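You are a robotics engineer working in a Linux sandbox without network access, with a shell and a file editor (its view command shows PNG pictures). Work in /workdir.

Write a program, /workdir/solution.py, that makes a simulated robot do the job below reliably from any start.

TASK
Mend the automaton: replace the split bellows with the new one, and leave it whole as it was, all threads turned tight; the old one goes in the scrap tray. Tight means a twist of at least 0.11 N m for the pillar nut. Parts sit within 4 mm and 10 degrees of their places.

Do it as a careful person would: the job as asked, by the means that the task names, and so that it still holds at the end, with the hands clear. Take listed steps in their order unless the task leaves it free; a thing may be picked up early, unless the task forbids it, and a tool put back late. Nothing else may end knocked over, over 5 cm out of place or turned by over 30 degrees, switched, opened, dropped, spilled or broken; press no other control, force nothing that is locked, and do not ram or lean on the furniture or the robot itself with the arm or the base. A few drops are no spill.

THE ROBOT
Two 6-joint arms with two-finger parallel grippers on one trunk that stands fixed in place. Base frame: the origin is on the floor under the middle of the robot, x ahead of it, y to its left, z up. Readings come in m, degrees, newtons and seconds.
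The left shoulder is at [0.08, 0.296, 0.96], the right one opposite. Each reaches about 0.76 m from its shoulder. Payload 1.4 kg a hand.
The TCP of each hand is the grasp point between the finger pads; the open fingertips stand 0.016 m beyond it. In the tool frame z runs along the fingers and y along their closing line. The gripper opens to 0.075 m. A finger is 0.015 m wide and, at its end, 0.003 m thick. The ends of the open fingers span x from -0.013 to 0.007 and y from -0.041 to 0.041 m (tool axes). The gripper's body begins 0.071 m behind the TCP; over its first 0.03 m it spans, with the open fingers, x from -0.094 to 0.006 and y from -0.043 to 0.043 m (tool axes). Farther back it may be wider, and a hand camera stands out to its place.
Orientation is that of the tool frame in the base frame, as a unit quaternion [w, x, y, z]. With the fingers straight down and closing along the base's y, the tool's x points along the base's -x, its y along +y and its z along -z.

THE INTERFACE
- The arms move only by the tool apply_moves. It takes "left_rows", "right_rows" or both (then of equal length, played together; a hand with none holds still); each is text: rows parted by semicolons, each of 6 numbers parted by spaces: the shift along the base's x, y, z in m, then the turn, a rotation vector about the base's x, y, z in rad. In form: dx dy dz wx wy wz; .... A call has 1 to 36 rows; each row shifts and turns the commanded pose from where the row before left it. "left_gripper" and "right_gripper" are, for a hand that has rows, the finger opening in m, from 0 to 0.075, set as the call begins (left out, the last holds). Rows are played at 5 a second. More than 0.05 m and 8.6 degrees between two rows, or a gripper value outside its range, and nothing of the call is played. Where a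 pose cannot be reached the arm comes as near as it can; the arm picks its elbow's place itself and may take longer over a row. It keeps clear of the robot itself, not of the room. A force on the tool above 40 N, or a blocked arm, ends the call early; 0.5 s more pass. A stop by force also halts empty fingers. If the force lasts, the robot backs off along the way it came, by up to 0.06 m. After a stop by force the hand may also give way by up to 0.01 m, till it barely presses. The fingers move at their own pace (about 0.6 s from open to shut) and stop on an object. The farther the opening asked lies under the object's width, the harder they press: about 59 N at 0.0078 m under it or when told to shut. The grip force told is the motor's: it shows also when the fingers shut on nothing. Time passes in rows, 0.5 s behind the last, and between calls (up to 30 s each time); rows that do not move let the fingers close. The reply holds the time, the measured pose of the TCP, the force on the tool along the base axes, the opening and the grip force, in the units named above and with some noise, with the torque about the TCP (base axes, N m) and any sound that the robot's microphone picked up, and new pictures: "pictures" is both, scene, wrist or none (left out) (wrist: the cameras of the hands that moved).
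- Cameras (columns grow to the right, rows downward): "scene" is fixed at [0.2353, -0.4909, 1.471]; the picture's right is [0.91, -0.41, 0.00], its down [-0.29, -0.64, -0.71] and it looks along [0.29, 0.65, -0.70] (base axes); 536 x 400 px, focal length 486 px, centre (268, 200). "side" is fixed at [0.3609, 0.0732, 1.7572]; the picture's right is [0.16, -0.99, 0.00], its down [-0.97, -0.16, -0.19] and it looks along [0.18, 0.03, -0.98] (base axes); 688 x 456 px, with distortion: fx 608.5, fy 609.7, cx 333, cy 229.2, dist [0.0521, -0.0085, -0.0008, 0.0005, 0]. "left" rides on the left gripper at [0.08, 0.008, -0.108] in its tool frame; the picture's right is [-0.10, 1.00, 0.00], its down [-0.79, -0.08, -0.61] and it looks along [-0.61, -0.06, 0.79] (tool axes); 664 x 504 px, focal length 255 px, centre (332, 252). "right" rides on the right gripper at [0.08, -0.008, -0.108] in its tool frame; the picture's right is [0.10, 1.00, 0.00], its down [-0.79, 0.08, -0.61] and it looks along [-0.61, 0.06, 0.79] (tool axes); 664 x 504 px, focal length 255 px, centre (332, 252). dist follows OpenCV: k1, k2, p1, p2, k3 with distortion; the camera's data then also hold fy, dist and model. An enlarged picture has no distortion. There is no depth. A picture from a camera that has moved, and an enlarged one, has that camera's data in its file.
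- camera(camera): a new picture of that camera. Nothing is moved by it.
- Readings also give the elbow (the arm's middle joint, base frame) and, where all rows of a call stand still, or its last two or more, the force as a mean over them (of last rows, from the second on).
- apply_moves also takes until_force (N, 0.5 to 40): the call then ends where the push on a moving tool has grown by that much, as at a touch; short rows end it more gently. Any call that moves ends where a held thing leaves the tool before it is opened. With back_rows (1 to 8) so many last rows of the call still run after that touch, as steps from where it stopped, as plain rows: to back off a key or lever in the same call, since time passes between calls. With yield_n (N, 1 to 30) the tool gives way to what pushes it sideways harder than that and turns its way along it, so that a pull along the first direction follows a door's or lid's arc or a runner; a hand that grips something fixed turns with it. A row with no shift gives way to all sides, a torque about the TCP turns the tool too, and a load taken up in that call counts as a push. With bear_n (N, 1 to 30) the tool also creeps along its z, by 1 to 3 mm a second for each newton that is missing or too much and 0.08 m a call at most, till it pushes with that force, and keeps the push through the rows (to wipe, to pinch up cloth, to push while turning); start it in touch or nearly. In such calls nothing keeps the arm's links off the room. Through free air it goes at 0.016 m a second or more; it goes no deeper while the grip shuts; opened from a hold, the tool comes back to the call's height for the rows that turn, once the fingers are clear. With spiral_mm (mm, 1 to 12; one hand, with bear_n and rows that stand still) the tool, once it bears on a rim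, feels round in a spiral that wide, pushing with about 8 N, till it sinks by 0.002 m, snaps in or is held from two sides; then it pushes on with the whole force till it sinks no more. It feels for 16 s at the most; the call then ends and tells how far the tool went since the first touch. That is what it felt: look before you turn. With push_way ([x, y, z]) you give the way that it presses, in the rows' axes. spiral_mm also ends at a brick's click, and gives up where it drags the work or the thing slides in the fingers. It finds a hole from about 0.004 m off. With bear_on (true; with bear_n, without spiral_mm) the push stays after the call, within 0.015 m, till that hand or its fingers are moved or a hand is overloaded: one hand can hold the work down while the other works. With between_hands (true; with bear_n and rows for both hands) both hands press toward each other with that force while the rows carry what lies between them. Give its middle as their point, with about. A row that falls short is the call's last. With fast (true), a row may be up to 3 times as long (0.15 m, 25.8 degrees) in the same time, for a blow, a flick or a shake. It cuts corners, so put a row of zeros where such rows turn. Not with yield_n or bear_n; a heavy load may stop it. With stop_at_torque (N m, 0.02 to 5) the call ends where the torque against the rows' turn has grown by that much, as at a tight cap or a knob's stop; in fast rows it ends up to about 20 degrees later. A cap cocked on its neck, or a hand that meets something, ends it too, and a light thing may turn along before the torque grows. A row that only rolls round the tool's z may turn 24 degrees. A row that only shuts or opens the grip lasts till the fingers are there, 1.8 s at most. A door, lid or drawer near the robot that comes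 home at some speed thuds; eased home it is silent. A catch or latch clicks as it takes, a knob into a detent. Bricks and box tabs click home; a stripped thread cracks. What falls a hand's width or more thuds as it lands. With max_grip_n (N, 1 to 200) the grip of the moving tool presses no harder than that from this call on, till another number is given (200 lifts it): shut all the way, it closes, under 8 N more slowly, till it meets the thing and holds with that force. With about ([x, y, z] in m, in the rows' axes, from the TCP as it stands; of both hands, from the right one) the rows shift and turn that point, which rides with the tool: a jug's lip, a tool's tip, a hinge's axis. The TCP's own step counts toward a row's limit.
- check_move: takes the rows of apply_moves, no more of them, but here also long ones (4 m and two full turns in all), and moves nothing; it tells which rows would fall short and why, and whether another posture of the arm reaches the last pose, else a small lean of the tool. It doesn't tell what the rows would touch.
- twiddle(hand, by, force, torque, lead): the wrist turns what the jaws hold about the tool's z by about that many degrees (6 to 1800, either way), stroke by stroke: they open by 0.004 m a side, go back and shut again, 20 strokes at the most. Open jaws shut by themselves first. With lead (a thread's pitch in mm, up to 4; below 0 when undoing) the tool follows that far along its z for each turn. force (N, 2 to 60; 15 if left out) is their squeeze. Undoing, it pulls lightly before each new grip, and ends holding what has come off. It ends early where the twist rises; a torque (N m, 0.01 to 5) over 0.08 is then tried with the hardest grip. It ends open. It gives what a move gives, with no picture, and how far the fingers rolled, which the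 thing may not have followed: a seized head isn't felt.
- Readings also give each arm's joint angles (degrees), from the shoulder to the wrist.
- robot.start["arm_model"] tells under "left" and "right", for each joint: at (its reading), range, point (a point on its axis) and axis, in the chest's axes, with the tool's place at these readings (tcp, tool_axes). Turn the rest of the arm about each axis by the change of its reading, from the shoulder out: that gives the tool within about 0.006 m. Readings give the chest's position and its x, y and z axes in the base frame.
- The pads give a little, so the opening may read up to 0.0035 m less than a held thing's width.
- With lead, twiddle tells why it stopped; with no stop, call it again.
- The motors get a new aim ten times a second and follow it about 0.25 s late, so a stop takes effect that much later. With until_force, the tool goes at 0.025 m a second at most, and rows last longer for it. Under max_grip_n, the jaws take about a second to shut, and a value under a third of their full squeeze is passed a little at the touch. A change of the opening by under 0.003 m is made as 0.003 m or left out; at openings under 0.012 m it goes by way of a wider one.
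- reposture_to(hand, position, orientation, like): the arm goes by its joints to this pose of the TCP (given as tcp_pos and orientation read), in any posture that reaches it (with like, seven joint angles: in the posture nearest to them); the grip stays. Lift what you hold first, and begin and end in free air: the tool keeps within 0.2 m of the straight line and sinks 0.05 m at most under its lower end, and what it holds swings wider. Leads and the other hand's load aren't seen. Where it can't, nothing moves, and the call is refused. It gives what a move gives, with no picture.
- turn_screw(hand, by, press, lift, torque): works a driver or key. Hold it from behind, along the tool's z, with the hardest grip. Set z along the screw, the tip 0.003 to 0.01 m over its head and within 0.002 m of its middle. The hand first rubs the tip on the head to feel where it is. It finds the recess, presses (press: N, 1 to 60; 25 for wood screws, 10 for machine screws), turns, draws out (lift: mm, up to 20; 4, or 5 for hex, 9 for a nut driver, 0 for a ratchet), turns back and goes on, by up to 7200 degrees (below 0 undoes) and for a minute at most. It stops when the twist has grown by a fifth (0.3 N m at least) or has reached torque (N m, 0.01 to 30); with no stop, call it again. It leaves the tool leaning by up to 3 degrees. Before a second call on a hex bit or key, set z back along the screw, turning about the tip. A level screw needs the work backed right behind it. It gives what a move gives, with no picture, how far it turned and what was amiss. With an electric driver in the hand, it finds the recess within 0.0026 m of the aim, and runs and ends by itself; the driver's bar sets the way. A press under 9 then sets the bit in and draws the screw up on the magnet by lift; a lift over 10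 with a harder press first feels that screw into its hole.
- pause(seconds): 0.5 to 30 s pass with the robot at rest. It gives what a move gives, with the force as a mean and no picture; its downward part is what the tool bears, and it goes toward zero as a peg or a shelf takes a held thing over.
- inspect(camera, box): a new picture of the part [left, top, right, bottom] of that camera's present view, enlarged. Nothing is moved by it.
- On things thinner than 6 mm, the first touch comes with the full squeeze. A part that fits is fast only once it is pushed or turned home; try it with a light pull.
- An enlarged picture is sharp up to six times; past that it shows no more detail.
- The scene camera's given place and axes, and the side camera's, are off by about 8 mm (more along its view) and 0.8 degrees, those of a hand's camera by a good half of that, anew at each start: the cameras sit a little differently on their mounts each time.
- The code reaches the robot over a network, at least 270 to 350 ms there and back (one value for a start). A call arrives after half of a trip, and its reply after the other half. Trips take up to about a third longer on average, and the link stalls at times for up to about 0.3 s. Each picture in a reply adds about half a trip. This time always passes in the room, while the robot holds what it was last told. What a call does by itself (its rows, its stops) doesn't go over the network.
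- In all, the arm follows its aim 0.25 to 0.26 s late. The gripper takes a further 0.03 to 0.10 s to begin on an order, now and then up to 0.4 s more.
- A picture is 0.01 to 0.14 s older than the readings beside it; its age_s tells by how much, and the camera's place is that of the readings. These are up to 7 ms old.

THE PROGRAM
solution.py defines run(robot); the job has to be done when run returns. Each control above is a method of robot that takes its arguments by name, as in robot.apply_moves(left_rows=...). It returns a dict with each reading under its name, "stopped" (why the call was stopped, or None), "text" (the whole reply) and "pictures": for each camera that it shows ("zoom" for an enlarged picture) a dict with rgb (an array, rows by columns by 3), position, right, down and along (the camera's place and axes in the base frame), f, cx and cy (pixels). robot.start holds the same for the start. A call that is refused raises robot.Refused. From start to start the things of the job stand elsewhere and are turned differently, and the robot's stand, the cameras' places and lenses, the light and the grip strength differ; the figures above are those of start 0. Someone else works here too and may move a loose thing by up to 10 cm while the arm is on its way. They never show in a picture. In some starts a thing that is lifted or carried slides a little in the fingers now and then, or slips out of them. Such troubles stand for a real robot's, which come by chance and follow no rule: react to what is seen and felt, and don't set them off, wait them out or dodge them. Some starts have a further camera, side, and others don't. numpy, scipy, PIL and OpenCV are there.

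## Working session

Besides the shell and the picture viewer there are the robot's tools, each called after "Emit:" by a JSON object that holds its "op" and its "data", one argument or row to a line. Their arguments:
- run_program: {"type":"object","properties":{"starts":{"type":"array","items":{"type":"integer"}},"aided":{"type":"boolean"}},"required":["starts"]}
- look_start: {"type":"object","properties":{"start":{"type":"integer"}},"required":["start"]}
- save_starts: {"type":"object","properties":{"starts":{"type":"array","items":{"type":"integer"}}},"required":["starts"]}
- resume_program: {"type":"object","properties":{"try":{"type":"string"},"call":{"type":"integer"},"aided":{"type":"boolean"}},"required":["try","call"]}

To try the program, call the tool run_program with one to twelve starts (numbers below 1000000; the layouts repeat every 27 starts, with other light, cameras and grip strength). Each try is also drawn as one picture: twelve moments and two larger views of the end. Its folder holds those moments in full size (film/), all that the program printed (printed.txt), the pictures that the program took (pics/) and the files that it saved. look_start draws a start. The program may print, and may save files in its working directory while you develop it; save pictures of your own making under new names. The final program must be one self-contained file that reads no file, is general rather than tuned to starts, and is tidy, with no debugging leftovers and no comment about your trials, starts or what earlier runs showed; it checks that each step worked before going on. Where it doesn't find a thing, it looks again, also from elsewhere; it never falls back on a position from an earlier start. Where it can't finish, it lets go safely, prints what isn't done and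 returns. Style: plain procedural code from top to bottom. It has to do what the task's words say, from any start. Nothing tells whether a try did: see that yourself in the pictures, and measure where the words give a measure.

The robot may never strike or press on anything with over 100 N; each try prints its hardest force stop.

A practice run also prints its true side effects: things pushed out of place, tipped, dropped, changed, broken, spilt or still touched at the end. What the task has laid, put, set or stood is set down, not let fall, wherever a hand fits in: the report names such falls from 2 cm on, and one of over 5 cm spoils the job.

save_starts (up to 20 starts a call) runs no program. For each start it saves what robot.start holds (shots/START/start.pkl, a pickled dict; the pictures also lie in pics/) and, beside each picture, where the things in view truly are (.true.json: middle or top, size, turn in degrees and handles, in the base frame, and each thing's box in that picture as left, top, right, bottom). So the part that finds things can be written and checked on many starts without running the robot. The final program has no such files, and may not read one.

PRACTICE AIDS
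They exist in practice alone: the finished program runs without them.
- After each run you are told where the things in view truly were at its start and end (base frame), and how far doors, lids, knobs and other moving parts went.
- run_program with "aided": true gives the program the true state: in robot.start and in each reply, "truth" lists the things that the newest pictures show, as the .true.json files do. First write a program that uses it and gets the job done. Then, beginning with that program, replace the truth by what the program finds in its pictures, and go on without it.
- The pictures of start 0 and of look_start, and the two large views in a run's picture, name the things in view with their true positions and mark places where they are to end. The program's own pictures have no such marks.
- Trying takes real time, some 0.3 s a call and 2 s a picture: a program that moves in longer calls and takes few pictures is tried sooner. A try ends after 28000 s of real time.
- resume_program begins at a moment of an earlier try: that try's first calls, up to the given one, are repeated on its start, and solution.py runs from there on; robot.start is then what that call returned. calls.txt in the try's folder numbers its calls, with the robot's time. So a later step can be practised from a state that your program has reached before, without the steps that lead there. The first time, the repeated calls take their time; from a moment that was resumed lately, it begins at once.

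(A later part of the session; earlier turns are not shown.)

```bash
cd /workdir && wc -l src/*.py dev/*.py
```

```text
   163 src/a_geometry.py
   132 src/b_models.py
   213 src/c_vision.py
   156 src/d_arm.py
   139 src/e_sight.py
   437 src/f_moves.py
   191 src/g_job.py
   146 dev/arm0.py
    55 dev/base0.py
    16 dev/e1.py
    24 dev/e2.py
    30 dev/e3.py
    61 dev/e4.py
    40 dev/e5.py
    56 dev/e6.py
    76 dev/e7.py
    16 dev/e8.py
    16 dev/geo0.py
    58 dev/hooks.py
    40 dev/kin.py
     9 dev/lg.py
    27 dev/lib4.py
    43 dev/lib6.py
    12 dev/mk.py
    19 dev/mont.py
    36 dev/q.py
    19 dev/refit.py
    11 dev/sm.py
    17 dev/t_col.py
    27 dev/t_comb.py
    22 dev/t_gate.py
    26 dev/t_plan.py
    15 dev/t_plate.py
    22 dev/t_tray.py
    19 dev/tune.py
   138 dev/vis0.py
  2527 total
```

```bash
cd /workdir && cat src/a_geometry.py src/b_models.py
```

```text
"""Mend the singing-bird automaton by changing its bellows.

Poses are 4 x 4 matrices; lengths are in metres and angles, unless they are
rotation vectors, in degrees. Every thing is a set of convex solids whose edges
are fitted to the pictures of the hand cameras.
"""
import cv2
import numpy as np
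from scipy.linalg import block_diag
from scipy.spatial import ConvexHull
from scipy.spatial.transform import Rotation


class Mishap(Exception):
    """A step did not go as it should."""


# ---------------------------------------------------------------- poses

def frame(position=(0, 0, 0), turn=(0, 0, 0)):
    pose = np.eye(4)
    pose[:3, :3] = Rotation.from_rotvec(turn).as_matrix()
    pose[:3, 3] = position
    return pose


def from_axes(position, axes):
    return frame(position, Rotation.from_matrix(np.transpose(axes)).as_rotvec())


def upright(position, yaw=0):
    return frame(position, (0, 0, np.radians(yaw)))


def inv(pose):
    return np.linalg.inv(pose)


def apply(pose, points):
    return np.asarray(points) @ pose[:3, :3].T + pose[:3, 3]


def turn_of(pose):
    return Rotation.from_matrix(pose[:3, :3]).as_rotvec()


def yaw_of(pose):
    return np.degrees(np.arctan2(-pose[0, 1], pose[1, 1]))


def difference(start, end):
    """The shift and the turn, in base axes, that lead from one pose to another."""
    return np.r_[end[:3, 3] - start[:3, 3], turn_of(end @ inv(start))]


def changed(pose, change):
    result = frame(turn=change[3:]) @ pose
    result[:3, 3] = pose[:3, 3] + change[:3]
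    return result


def between(start, end, share):
    """A pose on the way from one to another; the yaw never passes through the back."""
    first, last = [inv(upright(pose[:3, 3], yaw_of(pose))) @ pose for pose in (start, end)]
    place = (1 - share) * start[:3, 3] + share * end[:3, 3]
    yaw = (1 - share) * yaw_of(start) + share * yaw_of(end)
    return upright(place, yaw) @ changed(first, share * difference(first, last))


def raised(pose, height):
    return frame((0, 0, height)) @ pose


def levelled(pose, pivot):
    """A pose turned upright about a point."""
    return frame(pivot, np.cross(pose[:3, 2], (0, 0, 1))) @ frame(-pivot) @ pose


def norm(vectors):
    return np.linalg.norm(vectors, axis=-1)


PINCH = frame((0, 0, .010))


def grasp(position, yaw, tilt):
    """The tool's pose that pinches at a place, with the fingers leaning out along `yaw`."""
    return upright(position, yaw) @ frame(turn=(0, np.radians(180 - tilt), 0)) @ inv(PINCH)


# ---------------------------------------------------------------- solids

def solid(points, colour):
    """A convex body. With no colour it only hides what lies behind it."""
    points = np.array(points, float)
    hull = ConvexHull(points)
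    normals = hull.equations[:, :3]
    edges = np.array([(i, j, *np.delete(corners, k))
                      for i, corners in enumerate(hull.simplices)
                      for k, j in enumerate(hull.neighbors[i])
                      if j > i and normals[i] @ normals[j] < .9999])
    planes = np.unique(hull.equations.round(7), axis=0)
    top, side = colour or np.full((2, 3), np.nan)
    return dict(planes=planes, ends=points[edges[:, 2:]], normals=normals[edges[:, :2]],
                colours=np.where(planes[:, 2:3] > .7, top, side), fitted=colour is not None)


def corners(half_x, half_y, heights, at=(0, 0)):
    return np.array([(at[0] + a * half_x, at[1] + b * half_y, z)
                     for a in (-1, 1) for b in (-1, 1) for z in heights])


def box(half_x, half_y, heights, colour, at=(0, 0)):
    return solid(corners(half_x, half_y, heights, at), colour)


def rod(radius, heights, colour, at=(0, 0)):
    return solid([(at[0] + radius * np.cos(a), at[1] + radius * np.sin(a), z)
                  for a in np.arange(32) * np.pi / 16 for z in heights], colour)


def rounded_sheet(half_x, half_y, heights, radius, colour):
    angles = np.radians([0, 30, 60, 90])
    return solid(np.vstack([corners(half_x - radius * (1 - np.cos(a)), half_y - radius * (1 - np.sin(a)), heights)
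                            for a in angles]), colour)


def rounded_box(half_x, half_y, height, radius, colour):
    angles = np.radians([0, 30, 60, 90])
    ways = np.array([(np.cos(a) * np.cos(b), np.sin(a) * np.cos(b), np.sin(b))
                     for a in angles for b in angles])
    octant = np.array([half_x, half_y, height / 2]) - radius + radius * ways
    signs = corners(1, 1, (-1, 1))
    return solid(np.vstack([octant * sign for sign in signs]) + (0, 0, height / 2), colour)


def placed(solids, pose):
    result = []
    for body in solids:
        normals = body['planes'][:, :3] @ pose[:3, :3].T
        planes = np.c_[normals, body['planes'][:, 3] - normals @ pose[:3, 3]]
        result.append(dict(body, planes=planes, ends=apply(pose, body['ends']),
                           normals=body['normals'] @ pose[:3, :3].T))
    return result


def points_of(solids):
    return np.vstack([body['ends'].reshape(-1, 3) for body in solids])


def edge_points(solids, grid):
    ends = np.vstack([body['ends'] for body in solids])
    shares = np.linspace(0, 1, 25)[:, None, None]
    points = (ends[:, 0] + shares * (ends[:, 1] - ends[:, 0])).reshape(-1, 3)
    return points[np.unique(np.round(points / grid) @ (1, 1e4, 1e8), return_index=True)[1]]


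def distance_to(solids, points):
    """Roughly how far each point lies outside the nearest of the solids."""
    return np.min([(points @ body['planes'][:, :3].T + body['planes'][:, 3]).max(1)
                   for body in solids], axis=0)


# ---------------------------------------------------------------- the things

# Colours of top and side faces: log red/green, log green/blue, log brightness.
TABLE = (-.05, -.05, .3)
WOOD = ((.32, .2, -.35), (.25, .1, -.5))
BRASS = ((.35, .87, .1), (.43, 1.05, -.2))
LABEL = ((.25, .54, -.18),) * 2
STEEL = ((.15, .2, .2), (.18, .27, 0))
PINE = ((.36, .55, .4), (.38, .55, .05))
PIPE = ((.35, .87, -.1), (.5, .95, -.25))
NEW_FOLDS = ((.11, .22, .35),) * 2
OLD_FOLDS = ((.29, .26, -.85),) * 2
RIM = ((.1, .14, .6),) * 2
TIN = ((.1, .14, -.1),) * 2

# Places in the bed's frame: its origin is on the table, x away from the label.
PILLAR_Y = .062
FLOOR_Z = .024
PLATE_Z = .0606
NUT_Z = .0643
STUD_TOP_Z = .078
BOSS_Y = .012
BELLOWS_Y = -.036
PITCH = .0008
THREAD = .005
NUT_PINCH = (0, 0, .012)
ANY_YAW = range(0, 360, 15)


def round_holds(pinch, tilts):
    return [(3 * tilt, grasp(pinch, yaw, tilt)) for tilt in tilts for yaw in ANY_YAW]


def plate_holds():
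    """Holds across the plate, as near to its middle as the finch allows, the firmest first."""
    holds = []
    for rank, tilt in enumerate((0, 5, 10, -20, -25, -30, 15, 20, -15)):
        lean = np.radians(abs(tilt))
        y, yaw = (-.009 - .065 * np.tan(lean), -90) if tilt >= 0 else (.031, 90)
        holds.append((100 * rank, grasp((0, y, .0065 * np.cos(lean) + .007 * np.sin(lean) - .003), yaw, tilt)))
    return holds


# How each kind of part is held, and how high over its seat it meets its guide.
NUT = dict(holds=round_holds(NUT_PINCH, range(15, 41, 5)),
           width=.025, opening=.032, force=30, weight=0, entry=.0137)
PLATE = dict(holds=plate_holds(),
             width=.046, opening=.062, force=200, weight=3, entry=.0174)
BELLOWS = dict(holds=round_holds((0, 0, .0435), range(20, 46, 5)),
               width=.0064, opening=.022, force=200, weight=0, entry=.007)


def bed_solids():
    solids = [rounded_box(.055, .085, .021, .005, WOOD),
              box(.045, .075, (.021, FLOOR_Z), BRASS),
              box(.0002, .0352, (.0039, .0166), LABEL, (-.055, 0)),
              box(.0255, .0205, (FLOOR_Z, .031), None, (0, BELLOWS_Y))]
    for radius, at in ((.025, (.008, .03)), (.012, (-.011, -.002))):
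        solids += [rod(radius, (FLOOR_Z, .031), None, at), rod(.007, (.031, .045), None, at),
                   rod(.0025, (.045, .06), None, at)]
    for y in (-PILLAR_Y, PILLAR_Y):
        solids += [rod(.0038, (FLOOR_Z, PLATE_Z), BRASS, (0, y)),
                   rod(.0024, (PLATE_Z, STUD_TOP_Z), STEEL, (0, y))]
    return solids


def plate_solids():
    return [box(.023, .0724, (0, .0037), BRASS),
            rod(.0101, (.0037, .0174), BRASS, (0, BOSS_Y))]


def finch_solids():
    balls = ((-.0155, .059, .0085), (-.003, .043, .012), (.026, .022, .003), (0, .021, .005))
    ways = np.vstack([np.eye(3), -np.eye(3), corners(1, 1, (-1, 1)) / np.sqrt(3)])
    return [solid(np.vstack([(x, BOSS_Y, z) + (radius + .002) * ways for x, z, radius in balls]), None)]


def nut_solids():
    return [rod(.0126, (.0057, .0149), BRASS), rod(.0067, (0, .0057), BRASS)]


def bellows_solids(folds):
    return [box(.022, .017, (0, .0045), PINE), box(.0215, .0165, (.0045, .027), folds),
            box(.022, .017, (.027, .034), PINE), rod(.0032, (.034, .051), PIPE)]


def tray_solids():
    return [rounded_sheet(.066, .051, (.0205, .0215), .01, RIM),
            rounded_sheet(.0636, .0486, (.021, .0216), .0076, TIN),
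            box(.06, .045, (0, .0205), (TABLE, TABLE))]


def hand_solids(gap):
    """The two fingers, the gripper's body and the camera, in the tool's frame."""
    sections = [(.0165, -.007, .0033), (-.002, -.026, .007), (-.08, -.105, .029)]
    fingers = [solid([(x, side * (gap / 2 + y), z) for z, back, thickness in sections[k:k + 2]
                      for x, y in ((.007, -.0005), (.007, thickness), (back, -.0005), (back, .6 * thickness))], None)
               for side in (-1, 1) for k in (0, 1)]
    return fingers + [box(.06, .06, (-.13, -.064), None, (-.045, 0)),
                      box(.06, .035, (-.18, -.09), None, (.06, 0))]


def add_thing(job, name, solids, pose, parent=None, **traits):
    """A thing rides on its parent, another thing or a hand; with none it is on the table."""
    job['things'][name] = dict(name=name, solids=solids, pose=pose, parent=parent, **traits)
    return job['things'][name]


def where(thing):
    return thing['pose'] if thing['parent'] is None else where(thing['parent']) @ thing['pose']


def put(thing, pose, parent=None):
    thing.update(parent=parent, pose=pose if parent is None else inv(where(parent)) @ pose)


def rides_on(thing, other):
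    return thing is other or (thing['parent'] is not None and rides_on(thing['parent'], other))


def solids_of(things, view):
    return [body for thing in things for body in placed(thing['solids'], inv(view) @ where(thing))]


def with_riders(job, thing):
    return [other for other in job['things'].values() if rides_on(other, thing)]


def all_but(job, thing):
    return [other for other in job['things'].values() if not rides_on(other, thing)]
```

```bash
cd /workdir && cat src/c_vision.py src/d_arm.py
```

```text
# ---------------------------------------------------------------- fitting edges in pictures

COLOUR_WEIGHT = np.array([2., 1., .7], np.float32)


def camera_pose(picture):
    return from_axes(picture['position'], [picture['right'], picture['down'], picture['along']])


def pixels(picture, points):
    centre = (picture['cx'] - .5, picture['cy'] - .5)
    return points[..., :2] / np.maximum(points[..., 2:], 1e-3) * picture['f'] + centre


def rays(picture, spots):
    centre = (picture['cx'] - .5, picture['cy'] - .5)
    return np.concatenate([(spots - centre) / picture['f'], np.ones_like(spots[..., :1])], -1)


def in_picture(picture, spots):
    height, width = picture['rgb'].shape[:2]
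    return (spots > 4).all(-1) & (spots < (width - 5, height - 5)).all(-1)


def tones(picture):
    if 'tones' not in picture:
        light = cv2.GaussianBlur(picture['rgb'].astype(np.float32), (0, 0), .8) + 10
        red, green, blue = cv2.split(light)
        picture['tones'] = np.log(np.dstack([red / green, green / blue, light.mean(2) / 100]))
    return picture['tones']


def sample(image, spots):
    spots = spots.astype(np.float32)
    return cv2.remap(image, spots[..., 0], spots[..., 1], cv2.INTER_LINEAR,
                     borderMode=cv2.BORDER_REPLICATE)


def cast(solids, ways):
    """The depth and the colour that rays from the origin meet."""
    depth = np.full(len(ways), 9.)
    colour = np.tile(TABLE, (len(ways), 1))
    for body in solids:
        slope = ways @ body['planes'][:, :3].T
        slope[np.abs(slope) < 1e-9] = 1e-9
        reach = -body['planes'][:, 3] / slope
        entries = np.where(slope < 0, reach, -9)
        entry = entries.max(1)
        hit = (entry < np.where(slope > 0, reach, 9).min(1)) & (entry > 0) & (entry < depth)
        depth[hit] = entry[hit]
        colour[hit] = body['colours'][entries[hit].argmax(1)]
    return depth, colour


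def outline(solids, spacing):
    """Points on the silhouettes and creases that face the origin, with their directions."""
    points, ways = [], []
    for body in solids:
        front = np.einsum('ijk,ik->ij', body['normals'], body['ends'][:, 0]) < 0
        sharp = np.einsum('ik,ik->i', body['normals'][:, 0], body['normals'][:, 1]) < .6
        ends = body['ends'][(front[:, 0] != front[:, 1]) | (front[:, 0] & sharp)]
        if body['fitted'] and len(ends):
            lengths = norm(ends[:, 1] - ends[:, 0])
            along = (ends[:, 1] - ends[:, 0]) / lengths[:, None]
            total = np.cumsum(lengths)
            marks = np.arange(spacing / 2, total[-1], spacing)
            edge = np.searchsorted(total, marks)
            points.append(ends[edge, 1] - along[edge] * (total[edge] - marks)[:, None])
            ways.append(along[edge])
    return np.vstack(points), np.vstack(ways)


def expected_edges(picture, solids, pose, others, spacing):
    """Visible edge points: in the thing's frame, as pixels, their normals and colour steps."""
    seen = placed(solids, pose)
    points, ways = outline(seen, spacing)
    spots = pixels(picture, points)
    along = pixels(picture, points + 1e-4 * ways) - spots
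    normals = along[:, ::-1] * (1, -1) / np.maximum(norm(along), 1e-9)[:, None]
    keep = (points[:, 2] > .02) & in_picture(picture, spots)
    points, spots, normals = points[keep], spots[keep], normals[keep]
    before, on, after = [cast(seen + others, rays(picture, spots + side * normals))
                         for side in (-1.5, 0, 1.5)]
    steps = (after[1] - before[1]) * COLOUR_WEIGHT
    keep = (on[0] > points[:, 2] - .0008) & (np.nan_to_num(norm(steps)) > .15)
    return apply(inv(pose), points[keep]), spots[keep], normals[keep], steps[keep]


def seek_edges(picture, spots, normals, steps, reach):
    """How far along each normal the expected colour step lies, and a weight for it."""
    offsets = np.arange(-reach - 2, reach + 3)
    lines = sample(tones(picture), spots[:, None] + normals[:, None] * offsets[:, None])
    rise = np.einsum('ijk,ik->ij', (lines[:, 2:] - lines[:, :-2]) * COLOUR_WEIGHT,
                     steps / norm(steps)[:, None] ** 2)
    middle = rise[:, 1:-1]
    peak = (middle >= rise[:, :-2]) & (middle >= rise[:, 2:])
    score = np.minimum(middle, .6) * np.exp(-.5 * (offsets[2:-2] / reach) ** 2) * peak
    best = score.argmax(1)
    a, b, c = [rise[np.arange(len(spots)), best + k] for k in range(3)]
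    fraction = np.clip(.5 * (a - c) / np.minimum(a - 2 * b + c, -1e-6), -.5, .5)
    return offsets[best + 2] + fraction, (score.max(1) > .1) * np.minimum(norm(steps), .8)


def refine(pose, misses, weights, prior, spread):
    """Robust least squares for a pose that is known beforehand to within `spread`."""
    stiffness = 1 / np.square(spread)
    for rounds in range(8):
        miss = misses(pose)
        slopes = np.array([misses(pose @ frame(e[:3], e[3:])) - miss
                           for e in np.eye(6) * 1e-5]).T / 1e-5
        weighted = slopes.T * .3 * weights / (1 + miss ** 2) ** (1 if rounds < 3 else 1.5)
        off = inv(prior) @ pose
        change = -np.linalg.solve(weighted @ slopes + np.diag(stiffness),
                                  weighted @ miss + np.r_[off[:3, 3], turn_of(off)] * stiffness)
        pose = pose @ frame(change[:3], change[3:])
    return pose


def fit(picture, solids, others, prior, spread, start, reaches, spacing, least=20):
    """A thing's pose in the camera's frame, and the share of its edges that are found."""
    pose = start
    for reach in reaches:
        points, spots, normals, steps = expected_edges(picture, solids, pose, others, spacing)
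        if len(points) < least:
            return pose, 0
        scale = picture['f'] / np.median(apply(pose, points)[:, 2])
        span = reach * scale
        offsets, weights = seek_edges(picture, spots, normals, steps, int(max(3, span)))
        found = spots + normals * offsets[:, None]

        def misses(trial):
            return ((pixels(picture, apply(trial, points)) - found) * normals).sum(1) / max(.7, span / 4)

        pose = refine(pose, misses, weights, prior, spread)
    close = np.abs(misses(pose)) * max(.7, span / 4) < max(1.05, .0005 * scale)
    return pose, np.average((weights > 0) & close, weights=np.minimum(norm(steps), .8) ** 2)


def match(image, trials, across, steps):
    """How well each column of trial places shows the expected colour steps."""
    rise = np.einsum('ijk,ik->ij', sample(image, trials + across) - sample(image, trials - across),
                     steps / norm(steps)[:, None] ** 2)
    return np.average(np.clip(rise, -.2, .5), axis=0, weights=np.minimum(norm(steps), .8))


def slide(picture, solids, others, prior, spread, reach, spacing):
    """Slide a thing's outline over the picture, as far as `reach`, to where it matches best."""
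    points, spots, normals, steps = expected_edges(picture, solids, prior, others, spacing)
    if len(points) < 10:
        return prior
    span = reach * picture['f'] / np.median(apply(prior, points)[:, 2])
    stride = max(2, span / 35)
    image = cv2.GaussianBlur(tones(picture), (0, 0), .75 * stride) * COLOUR_WEIGHT
    offsets = np.arange(-span, span + 1, stride)
    shifts = np.stack(np.meshgrid(offsets, offsets), -1).reshape(-1, 2)
    middle = spots.mean(0)
    matches = []
    for roll in (-4, 0, 4):
        for scale in (.94, 1, 1.06):
            shape = scale * (spots - middle) @ upright((0, 0, 0), roll)[:2, :2].T + middle
            scores = match(image, shape[:, None] + shifts, stride * normals[:, None], steps)
            matches.append((scores.max(), shape + shifts[scores.argmax()]))
    found = max(matches, key=lambda pair: pair[0])[1]
    size = max(4, span)
    return refine(prior, lambda trial: (pixels(picture, apply(trial, points)) - found).ravel() / size,
                  size ** 2 / 4, prior, spread)


def unexplained(picture, known):
    """A wide picture's tones, balanced on the blue table and blank where known solids show."""
    image = tones(picture)
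    bluest = image[image[..., 0] < np.percentile(image[..., 0], 25)]
    image = image - np.median(bluest, 0).astype(np.float32) + np.float32(TABLE)
    height, width = image.shape[:2]
    spots = np.stack(np.meshgrid(np.arange(0, width, 4), np.arange(0, height, 4)), -1) + 1.5
    hidden = cast(known, rays(picture, spots.reshape(-1, 2)))[0].reshape(spots.shape[:2]) < 9
    hidden = cv2.dilate(cv2.resize(hidden.astype(np.uint8), (width, height)), np.ones((7, 7)))
    image[hidden > 0] = np.nan
    image[[0, -1]] = image[:, [0, -1]] = np.nan
    return image


def likeness(found, expected):
    return np.exp(-np.square((found - expected) / np.float32((.12, .16, .9))).sum(-1))


def comb(picture, view, solids, others, centre, reach, yaws, spacing):
    """The poses on the table round a place at which a thing's colours match best."""
    image = unexplained(picture, others)
    tiles = np.arange(-round(reach / .1), round(reach / .1) + 1) * .1
    shifts = np.array([(x, y, 0) for x in np.arange(-.05, .05, .004) for y in np.arange(-.05, .05, .004)])
    matches = []
    for tile in [np.add(centre, (x, y, 0)) for x in tiles for y in tiles]:
        for yaw in yaws:
            pose = inv(view) @ upright(tile, yaw)
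            points, spots, normals, _ = expected_edges(picture, solids, pose, [], spacing)
            if len(points) < 15:
                continue
            trials = pixels(picture, apply(pose, points)[:, None] + shifts @ view[:3, :3])
            scores = 1
            for side in (-2.5 * normals, 2.5 * normals):
                colours = cast(placed(solids, pose), rays(picture, spots + side))[1]
                scores = scores * likeness(sample(image, trials + side[:, None]), colours[:, None])
            scores = np.nan_to_num(scores, nan=.1).mean(0)
            matches.append((scores.max(), upright(tile + shifts[scores.argmax()], yaw)))
    best = []
    for score, pose in sorted(matches, key=lambda pair: -pair[0]):
        if len(best) < 3 and score > .1 and all(norm(pose[:3, 3] - other[:3, 3]) > .03 for other in best):
            best.append(pose)
            say('   comb %.2f' % score, mm(pose)[[0, 1, 5]])  #dev
    return best


# ---------------------------------------------------------------- the arms

JOINTS = [0, 1, 3, 4, 5, 6]
WIDE_OPEN = .075
MARKS_KEPT = 60


def new_hand(job, side):
    start = job['robot'].start
    picture = start['pictures'][side]
    hand = dict(name=side, parent=None, arm=start['arm_model'][side], chest=start['chest position'],
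                lens={key: picture[key] for key in ('f', 'cx', 'cy')}, marks=[])
    take_reply(hand, start)
    hand.update(command=hand['reading'], mount=inv(camera_pose(picture)) @ hand['reading'])
    return hand


def take_reply(hand, reply):
    side = hand['name']
    w, x, y, z = reply[side + '_orientation']
    hand.update(reading=frame(reply[side + '_tcp_pos'], Rotation.from_quat([x, y, z, w]).as_rotvec()),
                joints=np.array(reply[side + '_joint angles'])[JOINTS],
                gap=reply[side + '_finger_gap'], force=np.array(reply[side + '_force']),
                torque=np.array(reply[side + '_torque']))
    hand['pose'] = changed(hand['reading'], error_at(hand, hand['joints']))
    hand['reply'] = {k: v for k, v in reply.items() if k not in ('pictures', 'truth', 'arm_model')}  #dev


def forward(hand, joints):
    """The tool's pose at these joint angles, and its Jacobian."""
    arm, pose = hand['arm'], frame(hand['chest'])
    axes, pivots = [], []
    for i, angle in zip(JOINTS, joints):
        axis, pivot = np.array(arm['axis'][i]) / norm(arm['axis'][i]), np.array(arm['point'][i])
        axes.append(pose[:3, :3] @ axis)
        pivots.append(apply(pose, pivot))
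        pose = pose @ frame(pivot, axis * np.radians(angle - arm['at'][i])) @ frame(-pivot)
    pose = pose @ from_axes(arm['tcp'], arm['tool_axes'])
    return pose, np.c_[np.cross(axes, pose[:3, 3] - np.array(pivots)), axes].T


def inverse(hand, goal, joints):
    """Joint angles for a pose and how far they stay from their limits (below 0: out of reach)."""
    low, high = np.array(hand['arm']['range'])[JOINTS].T
    low[2] = 16
    for _ in range(30):
        pose, jacobian = forward(hand, joints)
        miss = difference(pose, goal)
        if np.abs(miss).max() < 2e-4:
            return joints, np.minimum(joints - low, high - joints).min()
        step = np.degrees(np.linalg.solve(jacobian.T @ jacobian + 1e-5 * np.eye(6), jacobian.T @ miss))
        joints = np.clip(joints + step * min(1, 20 / np.abs(step).max()), low, high)
    return joints, -1


def swing_effects(lever, shift, turn):
    """How a shift and a turn at one end of a lever show at its other end."""
    one = np.eye(3)
    return np.block([[one * shift, np.cross(one, lever).T * turn], [one * 0, one * turn]])


def posture(hand, joints):
    """How offsets of the joints, the shoulder and the tool would show at these joint angles."""
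    pose, jacobian = forward(hand, joints)
    lever = pose[:3, 3] - np.add(hand['chest'], hand['arm']['point'][0])
    effects = np.c_[jacobian * .05, swing_effects(lever, .015, .025),
                    block_diag(pose[:3, :3] * .005, pose[:3, :3] * .01)]
    return dict(joints=joints, effects=effects, count=len(hand['marks']))


def covariance(a, b):
    alike = np.exp(-.5 * np.sum(((a['joints'] - b['joints']) / (25, 25, 25, 25, 25, 50)) ** 2))
    lately = np.exp(-abs(a['count'] - b['count']) / 3)
    return a['effects'] @ b['effects'].T + np.diag(
        np.repeat([.003, .004], 3) ** 2 * alike + np.repeat([.0008, .002], 3) ** 2 * lately)


def add_mark(hand, true_pose, lever):
    """Learn how far the readings are off from one more sighting of the hand's true pose.

    `lever` leads to the hand from what it has seen: the longer, the less sure the sighting.
    """
    blur = swing_effects(lever, .0002, .002 + .04 * norm(lever))
    hand['marks'].append(dict(posture(hand, hand['joints']), noise=blur @ blur.T,
                              error=difference(hand['reading'], true_pose)))
    marks = hand['marks'][-MARKS_KEPT:]
    table = np.block([[covariance(a, b) for b in marks] for a in marks])
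    hand['shares'] = np.linalg.solve(table + block_diag(*[mark['noise'] for mark in marks]),
                                     np.concatenate([mark['error'] for mark in marks]))
    hand['pose'] = changed(hand['reading'], error_at(hand, hand['joints']))


def error_at(hand, joints):
    if not hand['marks']:
        return np.zeros(6)
    here = dict(posture(hand, joints), count=len(hand['marks']) - 1)
    return np.hstack([covariance(here, mark) for mark in hand['marks'][-MARKS_KEPT:]]) @ hand['shares']


def readings_for(hand, goals):
    """What the arm has to read at each of these true poses, and the least room at its joints."""
    joints, readings, least = hand['joints'] * (1, 1, 1, 1, 1, 0), [], np.inf
    for goal in goals:
        for _ in range(2):
            joints, room = inverse(hand, changed(goal, -error_at(hand, joints)), joints)
        readings.append(changed(goal, -error_at(hand, joints)))
        least = min(least, room)
    return readings, least


def play(job, hand, commands, gap=None, wait=0, rest=0, stride=.03, turn=7.5, **options):
    """Lead the commanded pose through these poses; True if nothing stopped the arm."""
    rows, last = [np.zeros(6)] * wait, hand['command']
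    for command in commands:
        change = difference(last, command)
        count = int(np.ceil(max(norm(change[:3]) / stride, np.degrees(norm(change[3:])) / turn, .1)))
        rows += [change / count] * count
        last = command
    rows += [np.zeros(6)] * rest
    if gap is not None:
        options[hand['name'] + '_gripper'] = float(gap)
    for first in range(0, len(rows), 36):
        options[hand['name'] + '_rows'] = ';'.join(
            ' '.join('%.6f' % value for value in row) for row in rows[first:first + 36])
        reply = job['robot'].apply_moves(**options)
        take_reply(hand, reply)
        if reply['stopped'] or 'short by' in reply['text']:
            say('STOP', reply['stopped'], [l for l in reply['text'].split('\n') if 'short by' in l])  #dev
            hand['command'] = hand['reading']
            return False
    hand['command'] = last
    return True


def travel(job, hand, *goals, **options):
    return play(job, hand, readings_for(hand, goals)[0], **options)


def nudge(job, hand, goal, share=1., **options):
    """Move the command by what the hand still lacks, which keeps up its lead on the soft arm."""
    lack = difference(hand['reading'], readings_for(hand, [goal])[0][0])
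    return play(job, hand, [changed(hand['command'], share * lack)], **options)


def settle(job, hand, goal, within=.0006):
    for _ in range(6):
        lack = difference(hand['pose'], goal)
        if norm(lack[:2]) < within and abs(lack[2]) < 2 * within:
            return
        nudge(job, hand, goal, .6)


def set_fingers(job, hand, gap, force=30):
    return play(job, hand, [], gap=gap, rest=1, max_grip_n=force)
```

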